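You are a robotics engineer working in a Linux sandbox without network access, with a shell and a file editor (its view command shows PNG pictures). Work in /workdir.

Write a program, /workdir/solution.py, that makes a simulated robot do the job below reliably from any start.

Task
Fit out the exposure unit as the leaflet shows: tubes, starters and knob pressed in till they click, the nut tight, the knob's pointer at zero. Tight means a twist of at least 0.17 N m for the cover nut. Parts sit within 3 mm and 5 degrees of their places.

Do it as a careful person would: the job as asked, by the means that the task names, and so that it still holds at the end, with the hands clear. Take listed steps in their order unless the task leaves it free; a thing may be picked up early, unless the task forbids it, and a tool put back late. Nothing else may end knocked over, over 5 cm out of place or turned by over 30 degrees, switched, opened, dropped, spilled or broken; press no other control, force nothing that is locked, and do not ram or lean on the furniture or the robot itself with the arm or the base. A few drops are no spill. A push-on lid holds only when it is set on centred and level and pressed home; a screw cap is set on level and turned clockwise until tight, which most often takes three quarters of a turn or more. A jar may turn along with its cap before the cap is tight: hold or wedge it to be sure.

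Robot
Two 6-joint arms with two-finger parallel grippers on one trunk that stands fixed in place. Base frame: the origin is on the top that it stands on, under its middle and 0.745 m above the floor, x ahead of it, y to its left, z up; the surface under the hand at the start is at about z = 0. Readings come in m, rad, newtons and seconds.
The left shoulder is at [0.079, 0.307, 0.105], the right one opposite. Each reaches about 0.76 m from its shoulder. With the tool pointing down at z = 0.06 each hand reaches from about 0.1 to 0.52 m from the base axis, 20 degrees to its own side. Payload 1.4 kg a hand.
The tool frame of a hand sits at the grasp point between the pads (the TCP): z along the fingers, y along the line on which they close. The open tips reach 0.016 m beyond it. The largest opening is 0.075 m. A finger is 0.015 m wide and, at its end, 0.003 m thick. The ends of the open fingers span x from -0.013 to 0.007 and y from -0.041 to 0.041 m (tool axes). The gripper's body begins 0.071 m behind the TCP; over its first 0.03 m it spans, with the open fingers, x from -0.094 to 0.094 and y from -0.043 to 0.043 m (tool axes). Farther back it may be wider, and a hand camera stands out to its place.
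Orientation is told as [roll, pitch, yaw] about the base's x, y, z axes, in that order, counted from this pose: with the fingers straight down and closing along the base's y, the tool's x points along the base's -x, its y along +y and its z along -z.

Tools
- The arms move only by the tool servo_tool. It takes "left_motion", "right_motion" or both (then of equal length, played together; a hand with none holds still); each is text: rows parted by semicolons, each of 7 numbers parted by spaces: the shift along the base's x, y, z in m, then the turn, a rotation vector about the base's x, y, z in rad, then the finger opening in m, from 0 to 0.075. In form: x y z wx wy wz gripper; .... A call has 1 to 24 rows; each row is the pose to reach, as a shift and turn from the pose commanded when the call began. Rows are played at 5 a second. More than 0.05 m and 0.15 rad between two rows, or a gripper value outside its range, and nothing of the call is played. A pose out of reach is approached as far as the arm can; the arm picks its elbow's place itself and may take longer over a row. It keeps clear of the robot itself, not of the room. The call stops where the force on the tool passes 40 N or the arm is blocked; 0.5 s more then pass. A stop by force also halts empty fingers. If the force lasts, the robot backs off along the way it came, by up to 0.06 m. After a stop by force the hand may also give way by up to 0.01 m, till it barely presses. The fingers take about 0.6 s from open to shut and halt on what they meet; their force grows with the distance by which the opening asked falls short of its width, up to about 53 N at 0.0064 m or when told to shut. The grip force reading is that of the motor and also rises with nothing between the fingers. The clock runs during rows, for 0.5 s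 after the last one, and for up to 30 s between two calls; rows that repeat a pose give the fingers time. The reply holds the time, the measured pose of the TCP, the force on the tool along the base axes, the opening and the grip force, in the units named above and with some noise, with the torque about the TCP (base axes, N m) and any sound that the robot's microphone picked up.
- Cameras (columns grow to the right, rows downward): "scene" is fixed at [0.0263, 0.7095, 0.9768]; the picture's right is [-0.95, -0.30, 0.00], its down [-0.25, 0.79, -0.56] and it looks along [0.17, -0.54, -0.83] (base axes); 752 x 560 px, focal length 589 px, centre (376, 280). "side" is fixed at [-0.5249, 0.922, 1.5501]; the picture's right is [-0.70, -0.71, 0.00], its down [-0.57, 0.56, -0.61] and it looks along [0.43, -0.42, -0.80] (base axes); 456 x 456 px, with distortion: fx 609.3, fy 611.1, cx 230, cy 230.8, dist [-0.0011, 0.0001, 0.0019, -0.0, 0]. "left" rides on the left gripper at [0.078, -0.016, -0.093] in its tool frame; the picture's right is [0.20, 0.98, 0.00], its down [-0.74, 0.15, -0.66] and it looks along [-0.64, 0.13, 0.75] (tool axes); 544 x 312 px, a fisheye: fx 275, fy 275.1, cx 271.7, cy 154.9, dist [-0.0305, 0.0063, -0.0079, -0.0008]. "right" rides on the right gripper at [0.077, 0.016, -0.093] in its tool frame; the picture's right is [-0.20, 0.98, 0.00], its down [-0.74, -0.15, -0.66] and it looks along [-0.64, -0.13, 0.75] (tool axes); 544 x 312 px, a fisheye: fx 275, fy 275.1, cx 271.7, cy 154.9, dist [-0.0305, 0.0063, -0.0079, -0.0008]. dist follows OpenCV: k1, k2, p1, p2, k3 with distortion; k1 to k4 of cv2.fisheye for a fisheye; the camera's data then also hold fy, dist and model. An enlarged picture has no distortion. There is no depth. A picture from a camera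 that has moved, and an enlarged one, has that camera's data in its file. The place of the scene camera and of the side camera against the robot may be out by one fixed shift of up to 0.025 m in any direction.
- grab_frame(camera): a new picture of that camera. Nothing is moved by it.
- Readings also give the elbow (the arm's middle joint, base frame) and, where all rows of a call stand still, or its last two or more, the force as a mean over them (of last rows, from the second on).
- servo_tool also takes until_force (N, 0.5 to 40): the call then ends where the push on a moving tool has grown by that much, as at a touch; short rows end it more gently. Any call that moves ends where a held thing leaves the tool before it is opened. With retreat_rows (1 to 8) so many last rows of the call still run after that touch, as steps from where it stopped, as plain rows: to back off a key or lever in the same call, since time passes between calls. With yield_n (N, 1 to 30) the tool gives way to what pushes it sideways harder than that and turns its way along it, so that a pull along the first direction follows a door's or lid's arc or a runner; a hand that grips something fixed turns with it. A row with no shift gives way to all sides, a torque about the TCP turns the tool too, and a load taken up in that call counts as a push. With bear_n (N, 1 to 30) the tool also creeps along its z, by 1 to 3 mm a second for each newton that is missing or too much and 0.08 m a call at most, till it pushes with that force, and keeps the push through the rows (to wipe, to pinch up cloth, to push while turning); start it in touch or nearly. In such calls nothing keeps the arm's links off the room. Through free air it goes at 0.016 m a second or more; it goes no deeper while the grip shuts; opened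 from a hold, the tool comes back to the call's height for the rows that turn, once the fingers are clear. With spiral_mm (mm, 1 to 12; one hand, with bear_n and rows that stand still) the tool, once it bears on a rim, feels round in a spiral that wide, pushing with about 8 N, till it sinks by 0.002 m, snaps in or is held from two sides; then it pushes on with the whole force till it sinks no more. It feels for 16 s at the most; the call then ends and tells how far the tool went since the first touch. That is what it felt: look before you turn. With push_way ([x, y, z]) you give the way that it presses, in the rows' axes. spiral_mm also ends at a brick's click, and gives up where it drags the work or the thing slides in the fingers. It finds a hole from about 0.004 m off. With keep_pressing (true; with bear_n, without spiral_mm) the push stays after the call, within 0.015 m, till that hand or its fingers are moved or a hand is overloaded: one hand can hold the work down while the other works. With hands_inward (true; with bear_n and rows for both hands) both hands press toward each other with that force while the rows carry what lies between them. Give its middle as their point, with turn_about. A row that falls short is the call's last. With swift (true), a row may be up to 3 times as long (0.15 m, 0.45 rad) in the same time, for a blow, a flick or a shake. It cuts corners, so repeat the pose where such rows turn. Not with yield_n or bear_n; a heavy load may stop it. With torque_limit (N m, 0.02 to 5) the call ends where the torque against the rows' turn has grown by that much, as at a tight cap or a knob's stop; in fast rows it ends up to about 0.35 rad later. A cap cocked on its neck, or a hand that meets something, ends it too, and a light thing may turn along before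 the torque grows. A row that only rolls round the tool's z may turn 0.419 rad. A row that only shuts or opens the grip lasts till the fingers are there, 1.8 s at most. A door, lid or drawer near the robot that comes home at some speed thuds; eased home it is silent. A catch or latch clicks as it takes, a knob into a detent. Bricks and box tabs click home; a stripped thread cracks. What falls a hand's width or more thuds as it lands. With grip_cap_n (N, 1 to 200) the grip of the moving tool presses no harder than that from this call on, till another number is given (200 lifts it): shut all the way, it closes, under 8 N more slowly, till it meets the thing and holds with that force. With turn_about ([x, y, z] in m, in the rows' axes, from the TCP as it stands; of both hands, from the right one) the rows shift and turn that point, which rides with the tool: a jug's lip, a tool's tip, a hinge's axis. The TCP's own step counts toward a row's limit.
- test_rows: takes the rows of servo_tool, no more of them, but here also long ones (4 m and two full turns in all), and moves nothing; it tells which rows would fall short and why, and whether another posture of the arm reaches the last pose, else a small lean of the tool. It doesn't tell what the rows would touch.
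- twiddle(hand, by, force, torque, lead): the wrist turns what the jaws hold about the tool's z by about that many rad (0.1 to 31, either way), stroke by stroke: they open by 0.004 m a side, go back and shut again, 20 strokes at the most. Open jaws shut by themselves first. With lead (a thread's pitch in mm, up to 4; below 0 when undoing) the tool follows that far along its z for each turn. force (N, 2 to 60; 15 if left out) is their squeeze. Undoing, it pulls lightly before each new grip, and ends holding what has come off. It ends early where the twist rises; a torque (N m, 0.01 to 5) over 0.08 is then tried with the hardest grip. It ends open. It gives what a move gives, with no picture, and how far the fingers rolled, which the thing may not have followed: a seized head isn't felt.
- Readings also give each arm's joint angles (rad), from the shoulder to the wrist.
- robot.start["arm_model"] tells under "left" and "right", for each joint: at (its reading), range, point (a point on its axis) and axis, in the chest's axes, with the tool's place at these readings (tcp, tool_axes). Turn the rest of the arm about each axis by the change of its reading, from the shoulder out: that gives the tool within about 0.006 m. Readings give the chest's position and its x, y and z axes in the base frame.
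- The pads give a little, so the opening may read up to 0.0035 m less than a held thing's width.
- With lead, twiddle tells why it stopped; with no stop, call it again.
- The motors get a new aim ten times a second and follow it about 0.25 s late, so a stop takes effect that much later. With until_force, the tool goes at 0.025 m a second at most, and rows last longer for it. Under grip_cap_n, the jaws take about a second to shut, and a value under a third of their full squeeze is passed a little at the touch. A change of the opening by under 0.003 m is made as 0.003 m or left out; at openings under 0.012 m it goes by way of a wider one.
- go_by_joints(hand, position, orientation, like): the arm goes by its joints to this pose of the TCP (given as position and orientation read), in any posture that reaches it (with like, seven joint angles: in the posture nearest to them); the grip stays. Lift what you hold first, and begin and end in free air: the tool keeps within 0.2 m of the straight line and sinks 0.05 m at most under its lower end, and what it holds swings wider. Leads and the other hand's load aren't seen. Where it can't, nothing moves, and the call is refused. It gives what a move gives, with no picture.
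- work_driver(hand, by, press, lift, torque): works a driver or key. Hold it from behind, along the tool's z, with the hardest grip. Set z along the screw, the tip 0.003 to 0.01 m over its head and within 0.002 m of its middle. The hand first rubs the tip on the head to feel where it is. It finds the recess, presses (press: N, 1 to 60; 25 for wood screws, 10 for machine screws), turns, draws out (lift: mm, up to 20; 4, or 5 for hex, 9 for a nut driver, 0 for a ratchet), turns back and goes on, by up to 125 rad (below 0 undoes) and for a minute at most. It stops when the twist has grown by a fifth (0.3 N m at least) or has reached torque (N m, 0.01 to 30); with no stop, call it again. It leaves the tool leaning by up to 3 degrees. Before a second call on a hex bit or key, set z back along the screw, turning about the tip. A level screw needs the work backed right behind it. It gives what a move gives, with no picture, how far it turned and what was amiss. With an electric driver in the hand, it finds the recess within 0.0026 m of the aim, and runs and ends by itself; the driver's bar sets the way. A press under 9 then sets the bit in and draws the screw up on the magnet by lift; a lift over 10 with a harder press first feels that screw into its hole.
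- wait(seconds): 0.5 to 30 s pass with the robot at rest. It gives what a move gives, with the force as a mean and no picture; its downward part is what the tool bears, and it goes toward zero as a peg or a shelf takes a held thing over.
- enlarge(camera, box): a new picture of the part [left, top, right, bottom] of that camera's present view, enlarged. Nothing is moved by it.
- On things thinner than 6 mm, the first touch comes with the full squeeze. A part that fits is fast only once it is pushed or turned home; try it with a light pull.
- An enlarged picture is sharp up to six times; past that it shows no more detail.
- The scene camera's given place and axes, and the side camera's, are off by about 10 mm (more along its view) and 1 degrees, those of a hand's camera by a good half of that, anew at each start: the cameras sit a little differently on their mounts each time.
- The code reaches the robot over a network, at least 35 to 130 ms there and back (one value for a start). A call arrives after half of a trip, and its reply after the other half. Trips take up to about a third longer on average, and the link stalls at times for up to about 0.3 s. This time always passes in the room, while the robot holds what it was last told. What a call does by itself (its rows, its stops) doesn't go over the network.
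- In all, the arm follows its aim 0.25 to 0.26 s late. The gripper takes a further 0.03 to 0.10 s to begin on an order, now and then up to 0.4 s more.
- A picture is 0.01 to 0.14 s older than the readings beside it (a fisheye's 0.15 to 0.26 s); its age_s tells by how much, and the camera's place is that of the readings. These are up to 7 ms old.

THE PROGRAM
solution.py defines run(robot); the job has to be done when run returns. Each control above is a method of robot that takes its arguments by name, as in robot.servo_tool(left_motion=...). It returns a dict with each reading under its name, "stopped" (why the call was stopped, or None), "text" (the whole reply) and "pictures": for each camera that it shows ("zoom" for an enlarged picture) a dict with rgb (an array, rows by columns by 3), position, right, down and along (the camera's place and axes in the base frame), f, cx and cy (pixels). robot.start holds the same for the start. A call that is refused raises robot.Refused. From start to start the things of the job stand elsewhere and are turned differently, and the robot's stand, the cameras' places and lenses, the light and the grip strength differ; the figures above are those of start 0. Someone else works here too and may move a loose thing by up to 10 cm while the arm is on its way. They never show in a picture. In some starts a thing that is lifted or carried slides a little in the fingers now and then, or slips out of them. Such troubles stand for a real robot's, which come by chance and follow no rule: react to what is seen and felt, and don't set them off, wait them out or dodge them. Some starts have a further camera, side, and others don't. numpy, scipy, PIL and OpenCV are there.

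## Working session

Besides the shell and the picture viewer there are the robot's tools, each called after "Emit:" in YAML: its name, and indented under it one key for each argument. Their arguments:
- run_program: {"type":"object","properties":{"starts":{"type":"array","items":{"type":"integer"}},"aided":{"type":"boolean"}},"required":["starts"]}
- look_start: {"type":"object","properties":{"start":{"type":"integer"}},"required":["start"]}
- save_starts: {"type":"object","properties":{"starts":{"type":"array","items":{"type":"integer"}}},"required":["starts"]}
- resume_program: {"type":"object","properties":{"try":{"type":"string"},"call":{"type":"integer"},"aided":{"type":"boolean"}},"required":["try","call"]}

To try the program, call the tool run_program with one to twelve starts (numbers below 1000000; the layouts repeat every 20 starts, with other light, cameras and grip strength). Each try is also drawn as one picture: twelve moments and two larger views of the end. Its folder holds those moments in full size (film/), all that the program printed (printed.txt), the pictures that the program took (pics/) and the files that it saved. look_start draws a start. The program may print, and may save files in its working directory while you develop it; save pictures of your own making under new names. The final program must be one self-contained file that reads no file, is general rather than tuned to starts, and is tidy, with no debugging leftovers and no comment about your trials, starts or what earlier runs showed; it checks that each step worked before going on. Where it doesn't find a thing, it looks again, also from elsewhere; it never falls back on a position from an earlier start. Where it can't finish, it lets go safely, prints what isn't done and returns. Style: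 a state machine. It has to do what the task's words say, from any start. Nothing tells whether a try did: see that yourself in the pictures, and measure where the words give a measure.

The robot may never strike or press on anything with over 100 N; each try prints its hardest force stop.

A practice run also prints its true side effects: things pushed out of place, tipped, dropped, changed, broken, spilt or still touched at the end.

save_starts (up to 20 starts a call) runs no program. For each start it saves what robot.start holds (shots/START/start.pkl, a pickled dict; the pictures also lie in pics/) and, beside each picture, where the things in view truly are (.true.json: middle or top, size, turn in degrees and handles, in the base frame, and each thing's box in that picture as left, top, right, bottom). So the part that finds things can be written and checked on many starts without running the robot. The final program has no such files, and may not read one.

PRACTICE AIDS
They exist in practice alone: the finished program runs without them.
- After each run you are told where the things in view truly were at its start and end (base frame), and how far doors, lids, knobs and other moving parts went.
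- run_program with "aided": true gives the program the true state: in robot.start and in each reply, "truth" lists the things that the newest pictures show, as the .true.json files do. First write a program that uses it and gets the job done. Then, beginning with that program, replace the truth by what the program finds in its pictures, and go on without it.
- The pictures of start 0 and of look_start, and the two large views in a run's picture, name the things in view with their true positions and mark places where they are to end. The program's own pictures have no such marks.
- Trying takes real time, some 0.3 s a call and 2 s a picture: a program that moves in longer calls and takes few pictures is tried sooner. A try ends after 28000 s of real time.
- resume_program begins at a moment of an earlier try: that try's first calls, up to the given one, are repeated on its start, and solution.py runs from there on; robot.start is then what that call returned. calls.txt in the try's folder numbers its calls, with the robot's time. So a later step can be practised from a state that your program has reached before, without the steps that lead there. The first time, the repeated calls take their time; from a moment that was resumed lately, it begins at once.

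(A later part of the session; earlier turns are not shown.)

```bash
cd /workdir; cat src/e_arm.py
```

```text
# ---------------------------------------------------------------- the arms

WIDE = 0.075


class Trouble(Exception):
    """A step did not go as it should."""


class Arm:
    """An arm with its hand camera. It learns from pictures where the tool truly is, and works round the friction.

    A link's true angle is its reading, plus an offset, a sag under weight, a give under the motor's push and a
    local rest. A Kalman filter estimates these along with the arm's foot and the camera's mount."""

    BAND = np.array([0.0072, 0.018, 0.017, 0.015, 0.0145, 0.0135])
    RIPPLE = np.array([0.0012, 0.0025, 0.0025, 0.002, 0.0018, 0.002])
    STIFFNESS = np.array([80, 80, 80, 10, 10, 10])
    LOCAL = np.array([0.001, 0.001, 0.001, 0.0025, 0.002, 0.004])

    def __init__(self, robot, name):
        self.robot, self.name, self.side = robot, name, 1 if name == "left" else -1
        self.linkage = Linkage(robot.start["arm_model"][name], np.array(robot.start["chest position"]), self.side)
        self.base, self.mount = pose(), self.linkage.mirror * MOUNT @ np.diag([self.side, self.side, 1, 1])
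        self.terms = np.array([np.zeros(6), (0, 0.001, 0.001, 0.013, 0.018, 0), (0.45, 0, 0, 0.12, 0.25, 0.05), np.zeros(6)])
        doubt = [np.full(6, 0.035), (0, 0.001, 0.002, 0.01, 0.01, 0), (0.12, 0.03, 0.03, 0.1, 0.1, 0.1), self.LOCAL,
                 (0.02, 0.02, 0.006, 0.012, 0.012, 0.03), (0.0045, 0.0045, 0.0045, 0.01, 0.01, 0.01)]
        self.cov = np.diag(np.concatenate(doubt) ** 2)
        self.lens = View(robot.start["pictures"][name])
        self.read(robot.start)
        self.aim, self.opening, self.squeeze = self.q.copy(), WIDE, 200
        self.held, self.grip, self.heard = None, None, []
        self.load, self.brace = np.zeros(6), np.zeros(6)
        self.parked = self.linkage.inverse(pose((0.24, 0.3 * self.side, 0.17), rot(-0.3 * EY) @ DOWN))
        self.parked[0] = -0.8 if name == "left" else 0

    # where the tool is

    def read(self, reply):
        R = Rotation.from_euler("xyz", reply[self.name + "_orientation"]).as_matrix() @ DOWN
        self.q = self.linkage.inverse(pose(reply[self.name + "_position"], R))
        self.width = reply[self.name + "_grip_width"]
        self.force = np.array(reply[self.name + "_wrist_force"])

    def factors(self, q, lag):
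        return np.ones(6), self.linkage.weight_torques(q, *self.load.reshape(2, 3)), -np.clip(lag, -1.5 * self.BAND, 1.5 * self.BAND), np.ones(6)

    def bias(self, q, lag=0.0):
        return sum(term * factor for term, factor in zip(self.terms, self.factors(q, lag)))

    @property
    def links(self):
        return self.q + self.bias(self.q, self.aim - self.q)

    def tool_at(self, links):
        return self.base @ self.linkage.forward(links)

    def links_for(self, T):
        return self.linkage.inverse(inv(self.base) @ T)

    def room(self, links):
        return self.linkage.room(links - self.bias(links))

    @property
    def tool(self):
        return self.tool_at(self.links)

    def jacobian(self, point):
        places, axes = self.linkage.joints(self.links)
        axes = axes @ self.base[:3, :3].T
        return np.c_[np.cross(axes, point - apply(self.base, places)), axes].T

    # looking

    def photo(self, points=None):
        """A picture from the hand's camera: the whole view, or enlarged about some points."""
        self.lens.T = self.tool @ self.mount
        if points is None:
            view = View(self.robot.grab_frame(camera=self.name)["pictures"][self.name])
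        else:
            uv = np.clip(self.lens.project(points), 0, self.lens.size)
            size = int(np.clip(np.ptp(uv, axis=0).max() + 30, 130, self.lens.size[1]))
            corner = np.clip((uv.min(0) + uv.max(0) - size) / 2, 0, self.lens.size - size).astype(int)
            box = [int(value) for value in (*corner, *(corner + size))]
            view = View(self.robot.enlarge(camera=self.name, box=box)["pictures"]["zoom"])
        view.T, view.cover = self.lens.T, [(hand_shape(self.width, slack=0.001), self.tool)]
        return view

    def influence(self, point, carried):
        """How the filter's errors move the place at which something seems to be."""
        J, R = self.jacobian(point), np.kron(np.eye(2), self.tool[:3, :3])
        arm = [J * factor for factor in self.factors(self.q, self.aim - self.q)] + [lever(point - self.base[:3, 3])]
        return -np.c_[np.hstack(arm) * (not carried), lever(point - (self.tool @ self.mount)[:3, 3]) @ R]

    def doubt(self, T, cov, carried=False):
        """The covariance of the pose at which a thing will show, if its own is cov."""
        G = self.influence(T[:3, 3], carried)
        return cov + G @ self.cov @ G.T + 1e-12 * np.eye(6)

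    def learn(self, view, T, cov, fit, carried=False):
        """Shares what a fit found out between the filter and the thing expected at T; gives the thing's pose."""
        S, tool = self.doubt(T, cov, carried), self.tool
        gain = self.cov @ self.influence(T[:3, 3], carried).T @ inv(S)
        step, own = gain @ gap(fit.T, T), cov @ inv(S) @ gap(fit.T, T)
        self.cov = self.cov - gain @ (S - fit.cov) @ gain.T
        self.terms = self.terms + step[:24].reshape(4, 6)
        self.base, self.mount = moved(self.base, step[24:27], step[27:30]), moved(self.mount, step[30:33], step[33:])
        T, seen = moved(T, own[:3], own[3:]), inv(view.T) @ fit.T
        if carried:
            T = self.tool @ self.mount @ seen
        else:
            self.base = T @ inv(self.tool @ self.mount @ seen) @ self.base
        view.T = self.tool @ self.mount
        view.cover = [(shape, self.tool @ inv(tool) @ at) for shape, at in view.cover]
        return T

    # moving

    def call(self, control, **arguments):
        before, reply = self.q, getattr(self.robot, control)(**arguments)
        self.read(reply)
        self.heard += re.findall(r"snap|click|pop|thud|crack", reply["text"].partition("heard:")[2].partition("\n")[0])
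        keep = np.ones(36)
        keep[18:24] = np.exp(-np.abs(self.q - before).sum() / 0.6)
        self.terms[3] *= keep[18]
        self.cov *= np.outer(keep, keep)
        self.cov[18:24, 18:24] += np.diag((1 - keep[18] ** 2) * self.LOCAL ** 2)
        return reply

    def play(self, aims, rest=2, **options):
        """Commands these joint angles row by row, braced against the load; raises Trouble if the robot stops."""
        aims = np.array([*aims, *[aims[-1]] * rest])
        for part in np.split(aims, range(24, len(aims), 24)):
            braces = -self.linkage.weight_torques(part, *self.load.reshape(2, 3), own=0) / self.STIFFNESS
            start = self.linkage.forward(self.aim + self.brace)
            rows = [(*gap(T, start), self.opening) for T in self.linkage.forward(part + braces)]
            text = "; ".join(" ".join(f"{value:.5f}" for value in row) for row in rows)
            reply = self.call("servo_tool", **{self.name + "_motion": text}, **options)
            self.aim, self.brace = (self.q.copy(), np.zeros(6)) if reply["stopped"] else (part[-1].copy(), braces[-1])
            if reply["stopped"]:
                raise Trouble(f"the {self.name} arm was stopped: {reply['stopped']}")
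        return reply

    def bear(self, push=0.0):
        """Sets the load that the next rows brace against: the held part's weight, less a downward push (N) on it."""
        weight, point = (self.held.kind.weight, self.grip[:3, 3]) if self.held else (0.0, TIP * EZ)
        self.load = np.r_[(push - weight) * EZ, point * (1, self.side, 1)]

    def paced(self, path, speed):
        """The joint path cut into rows that move the tool at about this speed (m/s)."""
        path = np.array(path)
        fine = np.concatenate([np.linspace(a, b, 12)[1:] for a, b in zip(path, path[1:])])
        T = self.linkage.forward(np.vstack([path[:1], fine]))
        turns = Rotation.from_matrix(T[1:, :3, :3] @ np.swapaxes(T[:-1, :3, :3], 1, 2)).magnitude()
        effort = np.r_[0, np.cumsum(np.maximum(norm(np.diff(T[:, :3, 3], axis=0), axis=1), turns / 3)) + 1e-9]
        count = int(np.ceil(effort[-1] / (speed / 5)))
        steps = np.r_[0.5, np.ones(count - 1), 0.5, 0.25] if count > 1 else np.ones(1)
        marks = steps.cumsum() / steps.sum() * effort[-1]
        return np.stack([np.interp(marks, effort, column) for column in np.vstack([path[:1], fine]).T], 1)

    def follow(self, path, speed=0.17, rest=3):
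        """Takes the links through these angles, leading each joint by its friction."""
        at, aim, aims = self.links, self.aim.copy(), []
        way, run = np.where(np.abs(self.aim - self.q) > 0.6 * self.BAND, np.sign(self.aim - self.q), 0), np.zeros(6)
        for links in self.paced([at, *path], speed):
            go = np.abs(links - at) > 0.0012
            turn = go & (np.sign(links - at) != way)
            way = np.where(go, np.sign(links - at), way)
            led = links - self.bias(links, way * self.BAND) + way * self.BAND
            run = np.where(turn, 0, run) + go * np.abs(links - at)
            onward = aim + (links - at) - (self.bias(links) - self.bias(at))
            aim = np.where(turn | (go & (run > 0.05)), led, np.where(go, onward, aim))
            at = np.where(go, links, at)
            aims.append(aim)
        reply = self.play(self.paced([self.aim, *aims], 0.22) if self.jumps(aims) else aims, rest)
        self.aim += 0.6 * (run > 0.025) * (self.q + way * self.BAND - self.aim)
        return reply

    def jumps(self, aims):
        T = self.linkage.forward(np.array([self.aim, *aims]))
        steps = np.array([gap(b, a) for a, b in zip(T, T[1:])])
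        return max(norm(steps[:, :3], axis=1).max() / 0.049, norm(steps[:, 3:], axis=1).max() / 0.148) > 1

    def line(self, T):
        """The joint path on which the tool goes straight to T."""
        now = self.tool
        step = gap(T, now)
        path = self.links_for(np.array([moved(now, k * step[:3], k * step[3:]) for k in np.linspace(0, 1, 5)[1:]]))
        if self.room(path).min() < min(0, self.room(self.links) - 0.01):
            raise Trouble(f"the {self.name} arm cannot reach there")
        return path

    def slide(self, T, speed=0.06):
        return self.follow(self.line(T), speed)

    def home_in(self, T, point, tolerance, tries=8):
        """Nudges single joints until the tool is at T, within tolerances taken at the point; gives the worst share."""
        choices = np.array(list(itertools.product((False, True), repeat=6)))
        for attempt in range(tries + 1):
            error = lever(point - T[:3, 3]) @ gap(T, self.tool) / tolerance
            worst = max(norm(error[:2]), abs(error[2]), norm(error[3:5]), abs(error[5]))
            if worst < 1 or attempt == tries:
                return worst
            J, lag = self.jacobian(point) / tolerance[:, None], self.aim - self.q
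            steps = np.linalg.pinv(J * choices[:, None], 1e-6) @ error
            turning = steps * lag < 0.6 * self.BAND * np.abs(steps)
            scatter = choices * self.RIPPLE * np.where(turning, 1.0, 0.6)
            cost = ((steps @ J.T - error) ** 2).sum(1) + scatter ** 2 @ (J ** 2).sum(0)
            best = 1 + cost[1:].argmin()
            way = np.sign(steps[best])
            led = steps[best] + (0.85 * way * self.BAND - lag) * (1 + self.terms[2]) * turning[best]
            self.play(self.paced([self.aim, self.aim + led * choices[best]], 0.1))

    def set_fingers(self, opening, squeeze=200):
        cap = {} if squeeze == self.squeeze else {"grip_cap_n": squeeze}
        self.opening, self.squeeze = opening, squeeze
        return self.play([self.aim], rest=2, **cap)
```

```bash
cd /workdir; cat src/f_plan.py src/g_skills.py
```

```text
# ---------------------------------------------------------------- planning

SPARE = 0.012


class Terrain:
    """Height maps of all that stands on the table, grown sideways by several margins."""

    CELL, CORNER, SIZE = 0.002, np.array([-0.7, -0.9]), (600, 950)
    MARGINS = (0.002, 0.004, 0.008, 0.014, 0.024, 0.05)

    def __init__(self, pieces):
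        top, self.maps, reached = np.full(self.SIZE, TABLE, np.float32), {}, 0
        for P in sorted(pieces, key=lambda P: P[:, 2].max()):
            corners = np.rint((P[:, :2] - self.CORNER) / self.CELL).astype(np.int32)
            cv2.fillConvexPoly(top, cv2.convexHull(corners[:, ::-1].copy()), float(P[:, 2].max()))
        for margin in (0, *self.MARGINS):
            ticks = np.arange(-round((margin - reached) / self.CELL), round((margin - reached) / self.CELL) + 1)
            top = cv2.dilate(top, (np.hypot(*np.meshgrid(ticks, ticks)) <= ticks[-1] + 0.45).astype(np.uint8))
            self.maps[margin], reached = top.ravel(), margin

    def cells(self, P):
        i, j = np.moveaxis(np.rint((P[..., :2] - self.CORNER) / self.CELL).astype(int), -1, 0)
        return np.clip(i, 0, self.SIZE[0] - 1) * self.SIZE[1] + np.clip(j, 0, self.SIZE[1] - 1)

    def headroom(self, P, margins):
        """For each margin, the least height of the points over the map grown by it."""
        cells = self.cells(P)
        return np.array([(P[..., 2] - self.maps[margin][cells]).min(-1) for margin in margins])

    def clearance(self, P):
        """About how near the points come to anything, up to the widest margin."""
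        return np.minimum(self.headroom(P, self.MARGINS).T, self.MARGINS).max(-1)


def arm_points(arm, links):
    """Points along the middle of the forearm and the wrist."""
    places = apply(arm.base, arm.linkage.joints(links)[0])
    return np.concatenate([np.linspace(places[..., k, :], places[..., k + 1, :], 5, axis=-2) for k in (2, 3)], -2)


def rate(arm, terrain, tools, opening, lift):
    """What it costs to work at each of the tool poses: infinite where it is out of reach or blocked."""
    links = arm.links_for(tools)
    room = np.minimum(arm.room(links), arm.room(arm.links_for(raised(tools, lift))))
    cost = np.where(room > 0.05, 3 * np.exp(-np.abs(room) / 0.12) + 1.2 * (1 + tools[:, 2, 2]), np.inf)
    usable, (fingers, body) = np.flatnonzero(np.isfinite(cost)), hand_points(opening)
    for k in np.array_split(usable, 1 + len(usable) // 3000):
        cost[k] += np.interp(terrain.clearance(apply_all(tools[k], body)), (0.004, 0.008, 0.014, 0.024), (4, 1.5, 0.5, 0), left=np.inf)
        cost[k] += np.where(terrain.clearance(arm_points(arm, links[k])) < 0.05, np.inf, 0)
        k = k[np.isfinite(cost[k])]
        blocked = terrain.headroom(apply_all(tools[k], fingers), (0, 0.002, 0.004, 0.008)) < 0.001
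        cost[k] += np.where(blocked[0], np.inf, (4, 1, 0.3) @ blocked[1:])
    return cost


def rate_grips(arm, terrain, kind, sites, lift):
    """The cost of each grip (columns) at each of the part's poses (rows)."""
    cost = np.zeros((len(sites), len(kind.grips)))
    for width in np.unique(kind.widths):
        chosen = kind.widths == width
        cost[:, chosen] = rate(arm, terrain, combine(sites, kind.grips[chosen]), width + SPARE, lift).reshape(len(sites), -1)
    return cost


def rest_sites(terrain, kind, count):
    """Poses in which the part can be put down on free, level ground, and what it costs to let go of it in each."""
    rng, sites, costs = np.random.default_rng(2), [], []
    attitudes = [(LYING if kind is TUBE else np.eye(3), 0.0)]
    if kind in (STARTER, NUT):
        attitudes += [(LYING, 0.0), *[(rot(EY * lean * DEG), (lean / 12) ** 2) for lean in (7, 14, 20)]]
    for x, y, yaw in rng.uniform((-0.3, -0.5, 0), (0.25, 0.45, 2 * np.pi), (6 * count, 3)):
        R, cost = attitudes[rng.integers(len(attitudes))]
        around = terrain.maps[0][terrain.cells(np.array([x, y]) + 0.025 * spins(8)[:, :2, 0])]
        T = kind.resting(rot(EZ * yaw) @ R, x, y, around[0])
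        if np.ptp(around) == 0 and around[0] <= 0:
            crowded = terrain.headroom(apply(T, kind.shape.points), (0.008, 0.014, 0.024)) < -0.001
            if not crowded[0]:
                sites.append(T)
                costs.append(cost + 0.5 * crowded.sum())
    return np.array(sites[:count]).reshape(-1, 4, 4), np.array(costs[:count])


class Move:
    """One pick and one place: which arm takes the part with which grip, and where it puts it."""

    REGRASP = 5.0

    def __init__(self, arms, terrains, kind, T, seats):
        """Plans the first move of the cheapest way from the pose T to one of the seats."""
        starts, goals = T @ kind.turns, raised(combine(np.array(seats), kind.turns), kind.drop)
        leaning = np.arccos(np.clip(-(goals[0] @ kind.grips)[:, 2, 2], -1, 1)) > kind.lean
        off_centre = 12 * norm(kind.grips[:, :3, 3] * (1, 1, kind is TUBE), axis=1) * (kind.radius > 0.05)

        def costs(sites, lift):
            return np.stack([rate_grips(arm, terrain, kind, sites, lift) for arm, terrain in zip(arms, terrains)], 1)

        taking = costs(starts, 0.05) + off_centre
        sites, putting = goals, costs(goals, kind.lift) + np.where(leaning, np.inf, 0)
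        if (taking.min(0) + putting.min(0)).min() > self.REGRASP + 1:
            rests, release = rest_sites(terrains[0], kind, 150000 // len(kind.grips))
            there = costs(rests, 0.05)
            for _ in range(2):
                onward = (there + putting.min(0)).min((1, 2)) + release + self.REGRASP
                putting = np.vstack([putting[:len(goals)], there + onward[:, None, None]])
            sites = np.vstack([goals, rests])
        total = taking.min(0) + putting.min(0)
        a, g = np.unravel_index(total.argmin(), total.shape)
        self.cost, self.arm, self.width, site = total[a, g], arms[a], kind.widths[g], putting[:, a, g].argmin()
        if not np.isfinite(self.cost):
            raise Trouble(f"no way was found to grip the {kind.name}")
        self.start, self.grip, self.end = starts[taking[:, a, g].argmin()], kind.grips[g], sites[site]
        self.seat = seats[site // len(kind.turns)] if site < len(goals) else None


def lifted(arm, links, height):
    """The joint angles with the tool that much higher, leaning outward as far as the arm needs."""
    T, across = raised(arm.tool_at(links), height), arm.linkage.joints(links)[1][1] @ arm.base[:3, :3].T
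    options = arm.links_for(np.array([moved(T, turn=-lean * DEG * across) for lean in (0, 8, 16, 24, 32, 40)]))
    return options[np.argmax(arm.room(options) > 0.05)]


def route(arm, terrain, goal):
    """The joint angles by way of which the arm gets to the goal with the hand and its load clear of everything."""
    cloud = np.vstack(hand_points(arm.width)) if arm.held is None else np.vstack(
        [*hand_points(arm.width), apply(arm.grip, arm.held.kind.shape.points)])

    def clearance(a, b):
        links = np.linspace(a, b, 2 + int(np.abs(b - a).sum() / 0.04))
        P = apply_all(arm.tool_at(links), cloud)
        return np.minimum(terrain.clearance(P), terrain.clearance(arm_points(arm, links)) - 0.026)

    heights, here, ways = (0, 0.02, 0.04, 0.07, 0.1, 0.14), arm.links, []
    for up, down in itertools.product(heights, heights):
        a, b = lifted(arm, here, up), lifted(arm, goal, down)
        if min(arm.room(a) if up else 0, arm.room(b) if down else 0) >= 0:
            way = [a] * (up > 0) + [b] * (down > 0) + [goal]
            rise, fall = clearance(here, a), clearance(b, goal)
            worst = min(clearance(a, b).min(), rise.min() - min(rise[0], 0.024) + 0.024, fall.min() - min(fall[-1], 0.024) + 0.024)
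            ways.append((up + down + 0.03 * len(way) + 30 * (0.024 - worst), worst, way))
    _, worst, way = min(ways, key=lambda entry: entry[0])
    if worst < 0.006:
        raise Trouble(f"the {arm.name} arm has no free way")
    return way
# ---------------------------------------------------------------- handling

SURE, KNOWN = 0.45, np.zeros((6, 6))
SIGHT = unit(np.array([0, -0.25, 1]))
ATTITUDES = combine(spins(24), np.array([pose(R=DOWN @ rot((a * DEG, b * DEG, 0))) for a in range(-30, 31, 15) for b in range(-30, 31, 15)]))


class Part:
    """A part as far as it is known: its pose, the covariance of that, and its seat once it is in."""

    def __init__(self, kind, T, cov):
        self.kind, self.T, self.cov, self.seat = kind, T, cov, None


class Bench:
    """The two arms, the parts, and the skills to look at them and to move them."""

    def __init__(self, robot):
        self.robot, self.parts = robot, []
        self.arms = [Arm(robot, "left"), Arm(robot, "right")]

    # getting about

    def bodies(self, without=None):
        return [(TUBE_REST, pose()), *[(part.kind.shape, part.T) for part in self.parts if part is not without]]

    def other(self, arm):
        return self.arms[arm is self.arms[0]]

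    def terrain(self, arm, without=None):
        """What this arm has to keep clear of while the other one is parked."""
        other = self.other(arm)
        fixed = [(shape, pose()) for shape in (UNIT, BOARD, LEAFLET, WALLS)] + [(STAND, arm.base)]
        pieces = [apply(T, P) for shape, T in fixed + self.bodies(without) for P in shape.pieces]
        limbs = (arm_points(other, other.parked)[:, None] + 0.045 * np.r_[np.eye(3), -np.eye(3)]).reshape(-1, 3)
        return Terrain(pieces + [np.vstack([apply(other.tool_at(other.parked), hand_points(WIDE)[1]), limbs])])

    def travel(self, arm, goal):
        """Takes the arm to these joint angles, with the other one out of the way."""
        for mover, target in ((self.other(arm), self.other(arm).parked), (arm, goal)):
            if np.abs(mover.links - target).max() > (0.003 if mover is arm else 0.1):
                for links in route(mover, self.terrain(mover, mover.held), target):
                    mover.follow([links], 0.12 if mover.held else 0.18)

    def viewpoint(self, arm, target, distance, roll=None):
        """Joint angles with which the hand's camera has a free, steep view of the target; None if there are none."""
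        tools = np.concatenate([ATTITUDES] * 3)
        reach = distance * np.repeat((1, 0.85, 1.25), len(ATTITUDES))
        tools[:, :3, 3] = target - np.einsum("nij,nj->ni", tools[:, :3, :3], apply(arm.mount, reach[:, None] * SIGHT))
        terrain, links, eyes = self.terrain(arm), arm.links_for(tools), (tools @ arm.mount)[:, :3, 3]
        cost = rate(arm, terrain, tools, WIDE, 0) + 3 * np.abs(np.log(reach / distance)) - 3 * unit(eyes - target)[:, 2]
        cost += np.interp(terrain.clearance(apply_all(tools, hand_points(WIDE)[0][::9])), (0.02, 0.05), (2, 0), left=np.inf)
        cost += 0.15 * np.abs(links - arm.links).sum(1) + (0 if roll is None else 2 * np.abs(links[:, 5] - roll))
        for k in np.argsort(cost)[:60]:
            free = cast([(UNIT, pose())], eyes[k], unit(target - eyes[k])[None])[0][0] > reach[k] - 0.02
            if np.isfinite(cost[k]) and free:
                return links[k]
        return None

    # looking

    def see(self, arm, view, shape, T, cov, others, carried=False):
        """The pose of a shape that is expected at T, or None if the view does not show it there."""
        fit = locate(view, shape, T, arm.doubt(T, cov, carried), others)
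        return arm.learn(view, T, cov, fit, carried) if fit.support > SURE and fit.points >= 12 else None

    def see_fingers(self, arm):
        """Finds out how the camera sits on the hand."""
        shape = hand_shape(arm.width, shown=2)
        view = arm.photo(apply(arm.tool, [(0, side * (arm.width / 2 + 0.012), z) for side in (-1, 1) for z in (-0.03, 0.025)]))
        view.cover = []
        return self.see(arm, view, shape, arm.tool, KNOWN, [], carried=True) is not None

    def see_unit(self, arm, view):
        held = [(arm.held.kind.shape, arm.tool @ arm.grip)] if arm.held else []
        return self.see(arm, view, UNIT, pose(), KNOWN, self.bodies(arm.held) + held) is not None

    def see_part(self, arm, part):
        view = arm.photo(apply(part.T, part.kind.shape.points * (1 + 0.012 / part.kind.radius)))
        T = self.see(arm, view, part.kind.shape, part.T, part.cov, [(UNIT, pose()), *self.bodies(part)])
        if T is not None:
            part.T, part.cov = T, spread((0.0015, 0.0015, 0.0007), (1, 1, 2))
        return T is not None

    def see_held(self, arm, view):
        """Finds out how the part sits in the fingers."""
        part, T = arm.held, arm.tool @ arm.grip
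        about = lever(T[:3, 3] - arm.tool[:3, 3])
        cov = about @ spread((0.0012, 0.0003, 0.0008), (1.5, 3, 3), arm.tool[:3, :3]) @ about.T
        T = self.see(arm, view, part.kind.shape, T, cov, [(UNIT, pose()), *self.bodies(part)], carried=True)
        if T is not None:
            arm.grip = inv(arm.tool) @ T
        return T is not None

    # moving parts

    def take(self, part, move):
        arm, kind = move.arm, part.kind

        def tool(height):
            return raised(kind.nearest(part.T, move.start) @ move.grip, height)

        self.travel(arm, arm.links_for(tool(0.05)))
        arm.set_fingers(move.width + SPARE)
        for height in (0.02, 0.0):
            if not self.see_part(arm, part):
                raise Trouble(f"the {kind.name} is not where it was")
            arm.slide(tool(height))
        arm.home_in(tool(0), apply(tool(0), EZ * 0.01), np.array([0.001, 0.001, 0.0008, 0.03, 0.03, 0.03]))
        off = gap(inv(tool(0)) @ arm.tool, pose()) * (1, 0, 1, 0, 1, 0)
        arm.set_fingers(0)
        if not -0.005 < arm.width - move.width < 0.003:
            raise Trouble(f"the fingers missed the {kind.name}")
        arm.held, arm.grip = part, inv(move.grip @ pose(off[:3], rot(off[3:])))
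        arm.slide(raised(arm.tool, 0.02))
        self.see_held(arm, arm.photo(apply(arm.tool @ arm.grip, kind.shape.points * 1.3)))

    def let_go(self, move):
        arm = move.arm
        arm.held.T, arm.held.cov, arm.held = arm.tool @ arm.grip, spread((0.003, 0.003, 0.0007), (1, 1, 4)), None
        arm.set_fingers(move.width + SPARE)
        arm.slide(raised(arm.tool, 0.04))
```

```bash
cd /workdir; cat src/devtail.py expcommon.py expA.py expB.py build.sh devlib.py tp.py
```

```text
# ======================= dev only
import pickle, time, traceback
from PIL import Image
np.set_printoptions(precision=4, suppress=True, linewidth=200)
LOG = open('log.txt', 'w'); STATE = dict(n=0, k=0, truth=None, t=0)
def log(*a): print('[%d]' % STATE['n'], *a, file=LOG, flush=True)
def mm(v): return '(' + ' '.join('%.1f' % (x * 1000) for x in np.ravel(v)) + ')'
def e6(v): return mm(v[:3]) + '(' + ' '.join('%.1f' % (x / DEG) for x in v[3:]) + ')'
NAMES = {'reflector': REFLECTOR, 'ultraviolet tube': TUBE, 'lamp starter': STARTER, 'timer cover': COVER, 'cover nut': NUT, 'timer knob': KNOB, 'framed pane': PANE}
class Spy:
    def __init__(s, robot): s.robot = robot; s.start = robot.start; s.Refused = robot.Refused
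    def __getattr__(s, name):
        def f(**kw):
            STATE['n'] += 1
            try: r = getattr(s.robot, name)(**kw)
            except s.robot.Refused as e: log('REFUSED', name, e); raise
            if r.get('truth'): STATE['truth'] = r['truth']
            STATE['t'] = r.get('t', STATE['t'])
            extra = [l for l in r['text'].split('\n') if l.strip() and not l.startswith(('t:', 'left_', 'right_', 'chest', 'left joints', 'right joints', 'stops so far'))]
            if name not in ('enlarge', 'grab_frame') and (extra or r['stopped']): log('  TEXT', name, {k: v for k, v in kw.items() if 'motion' not in k}, r['stopped'], extra)
            return r
        return f
def overlay(view, bodies, others=()):
    im = view.rgb.copy()
    for sh, T, col in bodies:
        o = Outline(view, sh, T, others, 4)
        for u, v in view.project(apply(T, o.P)): cv2.circle(im, (int(round(u)), int(round(v))), 0, col, -1)
    return im
_locate = locate
def locate(view, shape, T, cov, others=(), **kw):
    t0 = time.process_time(); fit = _locate(view, shape, T, cov, others, **kw)
    name = 'unit' if shape is UNIT else next((k.name.replace(' ', '') for k in KINDS if k.shape is shape), 'hand')
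    STATE['k'] += 1; tag = 'f%04d_%03d_%s' % (STATE['n'], STATE['k'], name)
    log('  fit', tag, 'sup %.2f n %d' % (fit.support, fit.points), 'moved', e6(gap(fit.T, T)), 'pri', mm(np.sqrt(np.diag(cov))[:3]), 'post', mm(np.sqrt(np.diag(fit.cov))[:3]))
    Image.fromarray(overlay(view, [(shape, fit.T, (255, 0, 255))], others)).save(tag + '.jpg', quality=88)
    return fit
_home = Arm.home_in
def home_in(self, T, point, tol, **kw):
    n0 = STATE['n']; e0 = lever(point - T[:3, 3]) @ gap(T, self.tool); w = _home(self, T, point, tol, **kw)
    log('  home', self.name, e6(e0), '->', e6(lever(point - T[:3, 3]) @ gap(T, self.tool)), 'in', STATE['n'] - n0); return w
Arm.home_in = home_in
_slide = Arm.slide
def slide(self, T, *a, **kw):
    d = gap(T, self.tool); r = _slide(self, T, *a, **kw); log('  slide', self.name, e6(d), 'left', e6(gap(T, self.tool)), 'F', self.force); return r
Arm.slide = slide
_fingers = Arm.set_fingers
def set_fingers(self, *a, **kw):
    T = self.tool; r = _fingers(self, *a, **kw); log('  fingers', self.name, a, 'width %.4f' % self.width, r[self.name + '_grip_force'], 'moved', e6(gap(self.tool, T))); return r
Arm.set_fingers = set_fingers
TRACE = []
_call = Arm.call
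def call(self, control, **kw):
    e = dict(n=STATE['n'] + 1, name=self.name, control=control, kw=kw, aim0=self.aim.copy(), brace0=self.brace.copy(), q0=self.q.copy(), load=self.load.copy(), held=self.held and self.held.kind.name)
    r = _call(self, control, **kw); e.update(q=self.q.copy(), force=self.force, stopped=r['stopped'], text=r['text']); TRACE.append(e); return r
Arm.call = call
def true_parts(things, U):
    out = []
    for t in things:
        k = NAMES.get(t['name'])
        if not k: continue
        c = np.array(t['centre']) - U; y = np.radians(t['yaw'])
        if k is TUBE: R = rot(EZ * y) @ LYING
        elif k in (STARTER, NUT) and t['tilt'] > 45: R = rot(EZ * (y - np.pi / 2)) @ LYING
        else: R = rot(EZ * (y + np.pi / 2))
        out.append(Part(k, pose(c, R), spread((0.003, 0.003, 0.0007), (1, 1, 4))))
    return out
def nearest_truth(part, T, U):
    c = [t for t in STATE['truth'] or [] if NAMES.get(t['name']) is part.kind]
    if not c: return 'no truth'
    t = min(c, key=lambda t: norm(np.array(t['centre']) - U - T[:3, 3]))
    return 'truth-est %s yaw %s tilt %s' % (mm(np.array(t['centre']) - U - T[:3, 3]), t['yaw'], t['tilt'])
def begin(robot):
    robot=Spy(robot); b=Bench(robot); th=robot.start['truth']
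    U=np.array([t for t in th if t['name']=='exposure unit'][0]['centre'])*(1,1,0)+(0,0,0.009)
    b.U=U; b.parts=true_parts(th,U)
    for a in b.arms:
        a.base=pose(-U); a.follow([a.parked]); log('parked',a.name,a.links-a.parked)
    for a in b.arms:
        b.see_fingers(a)
        for roll,target in ((0,(0,0,0.03)),(1.3,(0,-0.08,0.03)),(-1.3,(0,-0.08,0.03))):
            q=b.viewpoint(a,np.array(target),0.24,roll); log('viewpoint',a.name,q)
            if q is None: continue
            b.travel(a,q); b.see_unit(a,a.photo()); b.see_fingers(a)
        log(a.name,'terms',a.terms[0],a.terms[1],'base',e6(gap(a.base,pose(-U))),'mount',mm(a.mount[:3,3]))
    return b
def plan(b,part):
    seats=[s for s in part.kind.seats if not any(p.seat is s for p in b.parts)]
    m=Move(b.arms,[b.terrain(a,part) for a in b.arms],part.kind,part.kind.tidy(part.T),seats)
    log('MOVE',part.kind.name,m.arm.name,'cost %.1f'%m.cost,mm(m.start[:3,3]),'->',mm(m.end[:3,3]),'grip',mm(m.grip[:3,3]),'z',(m.end@m.grip)[:3,2],'x',(m.end@m.grip)[:3,0],m.seat is not None)
    return m
def begin(robot):
    robot=Spy(robot); b=Bench(robot); th=robot.start['truth']
    U=np.array([t for t in th if t['name']=='exposure unit'][0]['centre'])*(1,1,0)+(0,0,0.009)
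    b.U=U; b.parts=true_parts(th,U)
    for a in b.arms:
        a.base=pose(-U); a.follow([a.parked]); log('parked',a.name,a.links-a.parked)
    for a in b.arms:
        b.see_fingers(a)
        for roll,target in ((0,(0,0,0.03)),(1.3,(0,-0.08,0.03)),(-1.3,(0,-0.08,0.03))):
            q=b.viewpoint(a,np.array(target),0.24,roll); log('viewpoint',a.name,q)
            if q is None: continue
            b.travel(a,q); b.see_unit(a,a.photo()); b.see_fingers(a)
        log(a.name,'terms',a.terms[0],a.terms[1],'base',e6(gap(a.base,pose(-U))),'mount',mm(a.mount[:3,3]))
    return b
def plan(b,part):
    seats=[s for s in part.kind.seats if not any(p.seat is s for p in b.parts)]
    m=Move(b.arms,[b.terrain(a,part) for a in b.arms],part.kind,part.kind.tidy(part.T),seats)
    log('MOVE',part.kind.name,m.arm.name,'cost %.1f'%m.cost,mm(m.start[:3,3]),'->',mm(m.end[:3,3]),'grip',mm(m.grip[:3,3]),'z',(m.end@m.grip)[:3,2],'x',(m.end@m.grip)[:3,0],m.seat is not None)
    return m
def put_down(b,part,m):
    a=m.arm; b.travel(a,a.links_for(raised(m.end,0.03)@inv(a.grip)))
    T=raised(m.end,0.001)@inv(a.grip); a.slide(T); a.home_in(T,m.end[:3,3],np.array([.004,.004,.001,.04,.04,.1]))
    b.let_go(m)
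    if m.end[2,2]>.9: part.T=part.kind.resting(rot(EZ*yaw_of(m.end)),*m.end[:2,3],apply(m.end,part.kind.shape.points)[:,2].min())
def insert(b,part,m):
    a=m.arm;k=part.kind
    seat=raised(m.end,-k.drop)
    def now(): return a.tool@a.grip
    def tool(h): return raised(k.nearest(seat,now()),h)@inv(a.grip)
    def off(): return gap(now(),k.nearest(seat,now()))
    def sight():
        v=a.photo(np.vstack([apply(now(),k.shape.points),apply(seat,k.shape.points)+(0.03,0.03,0),apply(seat,k.shape.points)-(0.03,0.03,0)]))
        b.see_unit(a,v); b.see_held(a,v); log(' off',e6(off()),nearest_truth(part,now(),b.U))
    b.travel(a,a.links_for(raised(seat,k.lift)@inv(a.grip)))
    b.see_unit(a,a.photo()); sight()
    ang=0.0005/max(k.radius,0.025)
    a.slide(tool(k.entry+0.004))
    for _ in range(2):
        sight(); a.home_in(tool(k.entry+0.003),now()[:3,3],np.array([.0004,.0004,.0015,2*ang,2*ang,ang if not k.round or k is TUBE else .1]))
    sight()
    a.slide(tool(k.drop),0.02); log(' down',e6(off()),a.force)
    if k.press or k is NUT:
        T0=a.linkage.forward(a.aim); n0=len(a.heard)
        for d in np.arange(1,13)*0.004:
            a.play([a.linkage.inverse(raised(T0,-d))]); log(' push',mm(d),e6(off()),'F',a.force,'lag',a.aim-a.q)
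            if len(a.heard)>n0 and k is not TUBE or a.force[2]>(8 if k is NUT else 36): break
        sight()
        a.play([a.linkage.inverse(T0)]); log(' relax',e6(off()),'F',a.force)
    sight()
    if k is NUT:
        for i in range(2):
            r=a.call('twiddle',hand=a.name,by=12,lead=1.0,torque=0.22); log(' twiddle',e6(off()),r['text'])
        a.aim=a.q.copy()
    b.let_go(m); part.T=k.nearest(seat,part.T); part.seat=m.seat; part.cov=spread(.002,2)
    b.see_part(a,part); log(' RESULT',k.name,e6(gap(part.T,k.nearest(seat,part.T))),nearest_truth(part,seat,b.U))
def run(robot):
    b=begin(robot)
    for k in KINDS:
        for part in [p for p in b.parts if p.kind is k]:
            try:
                for _ in range(3):
                    m=plan(b,part); b.take(part,m)
                    if m.seat is not None: insert(b,part,m); break
                    put_down(b,part,m)
            except Trouble as e:
                log('TROUBLE',e); print('trouble',k.name,e)
                for a in b.arms:
                    a.held=None; a.set_fingers(min(WIDE,a.width+0.012))
                    try: a.follow([lifted(a,a.links,0.04)])
                    except Trouble: pass
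PLACES=[(1,(-0.15,-0.27)),(1,(-0.1,-0.47)),(1,(0.1,-0.38)),(1,(0.04,-0.22)),(0,(-0.1,0.33)),(0,(0.13,0.38)),(0,(-0.18,0.0))]
def run(robot):
    b=begin(robot); out=dict(U=b.U,truth=robot.start['truth'],views=[],zooms=[]); done=[]
    for k,xy in PLACES:
        a=b.arms[k]; q=b.viewpoint(a,np.r_[xy,0.01],0.3)
        if q is None: log('no viewpoint',xy); continue
        b.travel(a,q); v=a.photo(); out['views'].append(dict(rgb=v.rgb,T=v.T,f=v.f,c=v.c,k=v.k,tool=a.tool,width=a.width,xy=xy,arm=k))
        out['truth2']=out.get('truth2',[])+[STATE['truth']]
        for p in b.parts:
            uv=v.project(p.T[:3,3])
            if p.kind in (STARTER,NUT,KNOB) and p not in done and v.inside(uv,25) and uv[1]<170 and norm(p.T[:3,3]-v.T[:3,3])<0.4:
                done.append(p); z=a.photo(p.T[:3,3]+0.035*np.r_[np.eye(3),-np.eye(3)])
                out['zooms'].append(dict(rgb=z.rgb,T=z.T,f=z.f,c=z.c,k=z.k,tool=a.tool,width=a.width,kind=p.kind.name,at=p.T[:3,3]))
    a=b.arms[0]; b.travel(a,a.parked)
    out['scene']=robot.grab_frame(camera='scene')['pictures']['scene']
    rng=np.random.default_rng(int(abs(b.parts[0].T[0,3])*1e4))
    for a,c in zip(b.arms,((-0.03,0.04,0.11),(-0.05,-0.15,0.11))):
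        T0=pose(c,rot(EY*-0.25)@rot(EZ*rng.uniform(-1,1))@DOWN)
        b.travel(a,a.links_for(raised(T0,0.02))); q=a.q; a.call('wait',seconds=0.5); log('drift',a.q-q)
        for i in range(5):
            T=moved(T0,rng.normal(0,0.003,3),rng.normal(0,0.02,3)); a.slide(T)
            a.home_in(T,T[:3,3],np.array([.0005,.0005,.001,.02,.02,.02]),tries=4)
            a.slide(raised(T,-0.01),0.02); a.slide(raised(T,0.025))
    out['trace']=TRACE; out['model']=robot.start['arm_model']; out['start']={k:v for k,v in robot.start.items() if k!='pictures'}
    pickle.dump(out,open('data.pkl','wb'))
#!/bin/sh
cd /workdir; : > solution.py
for f in src/[a-z]_*.py; do cat $f >> solution.py; printf '\n\n' >> solution.py; done
[ -n "$1" ] && cat src/devtail.py "$@" >> solution.py
python3 -c "compile(open('/workdir/solution.py').read(),'s','exec')" && wc -l solution.py
import sys, json, pickle, glob, os, time
for _f in sorted(glob.glob('/workdir/src/[a-z]_*.py')):
    exec(compile(open(_f).read(),_f,'exec'))
from PIL import Image
np.set_printoptions(precision=4,suppress=True,linewidth=170)
def load(f):
    f=f.replace('.png','')
    j=json.load(open(f+'.json')); j['rgb']=np.array(Image.open(f+'.png').convert('RGB')); return View(j)
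def overlay(view, bodies, scale=1, spacing=3, others=()):
    im=cv2.resize(view.rgb,None,fx=scale,fy=scale,interpolation=cv2.INTER_CUBIC)
    for k,(sh,T) in enumerate(bodies):
        o=Outline(view,sh,T,[b for i,b in enumerate(bodies) if i!=k]+list(others),spacing)
        for (u,v),s in zip((view.project(apply(T,o.P))+0.5)*scale-0.5,o.signed):
            cv2.circle(im,(int(round(u)),int(round(v))),0 if scale<2 else 1,(255,0,255) if s else (255,255,0),-1)
    return im
def sheet(ims,out,cols=2,labels=None):
    h=max(i.shape[0] for i in ims);w=max(i.shape[1] for i in ims)
    M=np.zeros((h*((len(ims)+cols-1)//cols),w*cols,3),np.uint8)
    for k,i in enumerate(ims):
        i=np.ascontiguousarray(i)
        if labels: cv2.putText(i,str(labels[k]),(4,14),cv2.FONT_HERSHEY_SIMPLEX,0.45,(255,255,0),1)
        M[(k//cols)*h:(k//cols)*h+i.shape[0],(k%cols)*w:(k%cols)*w+i.shape[1]]=i
    Image.fromarray(M).save(out)
def tune(make,p0,sig,sets,widths=(4,3,2,1.5,1,1,1),spacing=4,verbose=True):
    """make(p,arg)->Shape; sets: list of dict(views=[(view,arg)],T,prior,others). Joint Gauss-Newton on params and poses."""
    from scipy.spatial import cKDTree
    p=dict(p0); names=list(sig); n=len(names); N=n+6*len(sets)
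    for s in sets: s.setdefault('T0',s['T'].copy())
    for width in widths:
        Js=[];offs=[];strs=[];ws=[]
        for k,s in enumerate(sets):
            T=s['T']
            for v,arg in s['views']:
                sh=make(p,arg); o=Outline(v,sh,T,s.get('others',()),spacing)
                if not len(o.P): continue
                eye=apply(inv(T),v.T[:3,3]); st=lambda at: spacing*v.pixel_size(apply(T,at))
                P0=sh.edges(eye,st)[0]; idx=cKDTree(P0).query(o.P)[1]
                Jp=o.jacobian(T); J=np.zeros((len(o.P),N)); J[:,n+6*k:n+6*k+6]=Jp
                for i,name in enumerate(names):
                    for eps in (1e-7,-1e-7):
                        P1=make({**p,name:p[name]+eps},arg).edges(eye,st)[0]
                        if P1.shape==P0.shape: J[:,i]=(((P1-P0)[idx]/eps)@T[:3,:3].T*Jp[:,:3]).sum(1); break
                off,stn=o.candidates(T,int(np.ceil(2.5*width))); Js.append(J);offs.append(off);strs.append(stn);ws.append(o.weight)
        J=np.vstack(Js);offset=np.vstack(offs);strength=np.vstack(strs);weight=np.concatenate(ws)
        B=np.zeros((N,N));drift=np.zeros(N)
        B[:n,:n]=np.diag([1/sig[a]**2 for a in names]);drift[:n]=[p[a]-p0[a] for a in names]
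        for k,s in enumerate(sets):
            i=n+6*k;B[i:i+6,i:i+6]=np.linalg.inv(s['prior']+1e-14*np.eye(6));drift[i:i+6]=gap(s['T'],s['T0'])
        step=np.zeros(N)
        for sigma in width*np.array([1,1,.8,.8,.6,.6]):
            near=strength*np.exp(-.5*((offset-(J@step)[:,None])/sigma)**2);sure=near.sum(1);target=(near*offset).sum(1)/(sure+1e-9)
            w=weight*sure/(sure+.25)/(sigma+.5)**2*0.3
            H=J.T@(J*w[:,None])+B;step=np.linalg.solve(H,J.T@(w*target)-B@drift)
        for i,a in enumerate(names): p[a]+=step[i]
        for k,s in enumerate(sets): d=step[n+6*k:n+6*k+6]; s['T']=moved(s['T'],d[:3],d[3:])
    C=np.sqrt(np.diag(np.linalg.inv(H)))
    close=strength*np.exp(-0.5*((offset-(J@step)[:,None])/1.5)**2)
    if verbose:
        print('support %.2f'%(weight@close.max(1)/weight.sum()),' '.join('%s=%.2f(%.2f)'%(a,p[a]*1000,C[i]*1000) for i,a in enumerate(names)))
    return p
exec(open('/workdir/devlib.py').read())
class Fake:
    def __init__(s,n): s.start=pickle.load(open(f'/workdir/shots/{n}/start.pkl','rb'))
NAMES={'reflector':REFLECTOR,'ultraviolet tube':TUBE,'lamp starter':STARTER,'timer cover':COVER,'cover nut':NUT,'timer knob':KNOB,'framed pane':PANE}
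def truth_parts(things):
    U=np.array([t for t in things if t['name']=='exposure unit'][0]['centre'])*(1,1,0)+(0,0,0.009)
    out=[]
    for t in things:
        k=NAMES.get(t['name'])
        if not k: continue
        c=np.array(t['centre'])-U; y=np.radians(t['yaw'])
        if k is TUBE: R=rot(EZ*y)@LYING
        elif k in (STARTER,NUT) and t['tilt']>45: R=rot(EZ*(y-np.pi/2))@LYING
        else: R=rot(EZ*(y+np.pi/2))
        out.append([k,pose(c,R)])
    return U,out
if __name__=='__main__':
  for n in map(int,sys.argv[1:]):
    U,parts=truth_parts(json.load(open(f'/workdir/shots/{n}/pics/000_scene.true.json'))['things'])
    rb=Fake(n); arms=[Arm(rb,'left'),Arm(rb,'right')]
    for a in arms: a.base=pose(-U)
    print('start',n,U)
    for kind in KINDS:
        seats=list(kind.seats)
        for part in [p for p in parts if p[0] is kind]:
            for step in range(4):
                t0=time.time()
                bodies=[(UNIT,pose()),(BOARD,pose()),(LEAFLET,pose()),(WALLS,pose()),(TUBE_REST,pose()),(STAND,pose(-U))]+[(p[0].shape,p[1]) for p in parts if p is not part]
                ter=Terrain([apply(T,P) for sh,T in bodies for P in sh.pieces])
                try: m=Move(arms,[ter,ter],kind,kind.tidy(part[1]),seats)
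                except Trouble as e: print('   !!',e,part[1][:3,3]); break
                tl=lambda T: np.degrees(np.arccos(np.clip(-(T@m.grip)[2,2],-1,1)))
                print('  %-11s %-5s cost %.1f from %s tilt %.0f to %s tilt %.0f lean %.0f grip %s w %.3f %s %.1fs'%(kind.name,m.arm.name,m.cost,np.round(m.start[:3,3]*1000),tl(m.start),np.round(m.end[:3,3]*1000),tl(m.end),np.degrees(np.arccos(np.clip(m.end[2,2],-1,1))),np.round(m.grip[:3,3]*1000),m.width,'SEAT' if m.seat is not None else '',time.time()-t0))
                part[1]=m.end
                if m.seat is not None:
                    seats=[s for s in seats if s is not m.seat]; break
                if kind.round and m.end[2,2]>0.9: part[1]=kind.resting(np.eye(3),*m.end[:2,3],0 if (m.end[0,3]>-0.195 and abs(m.end[1,3])<0.47) else TABLE)
```

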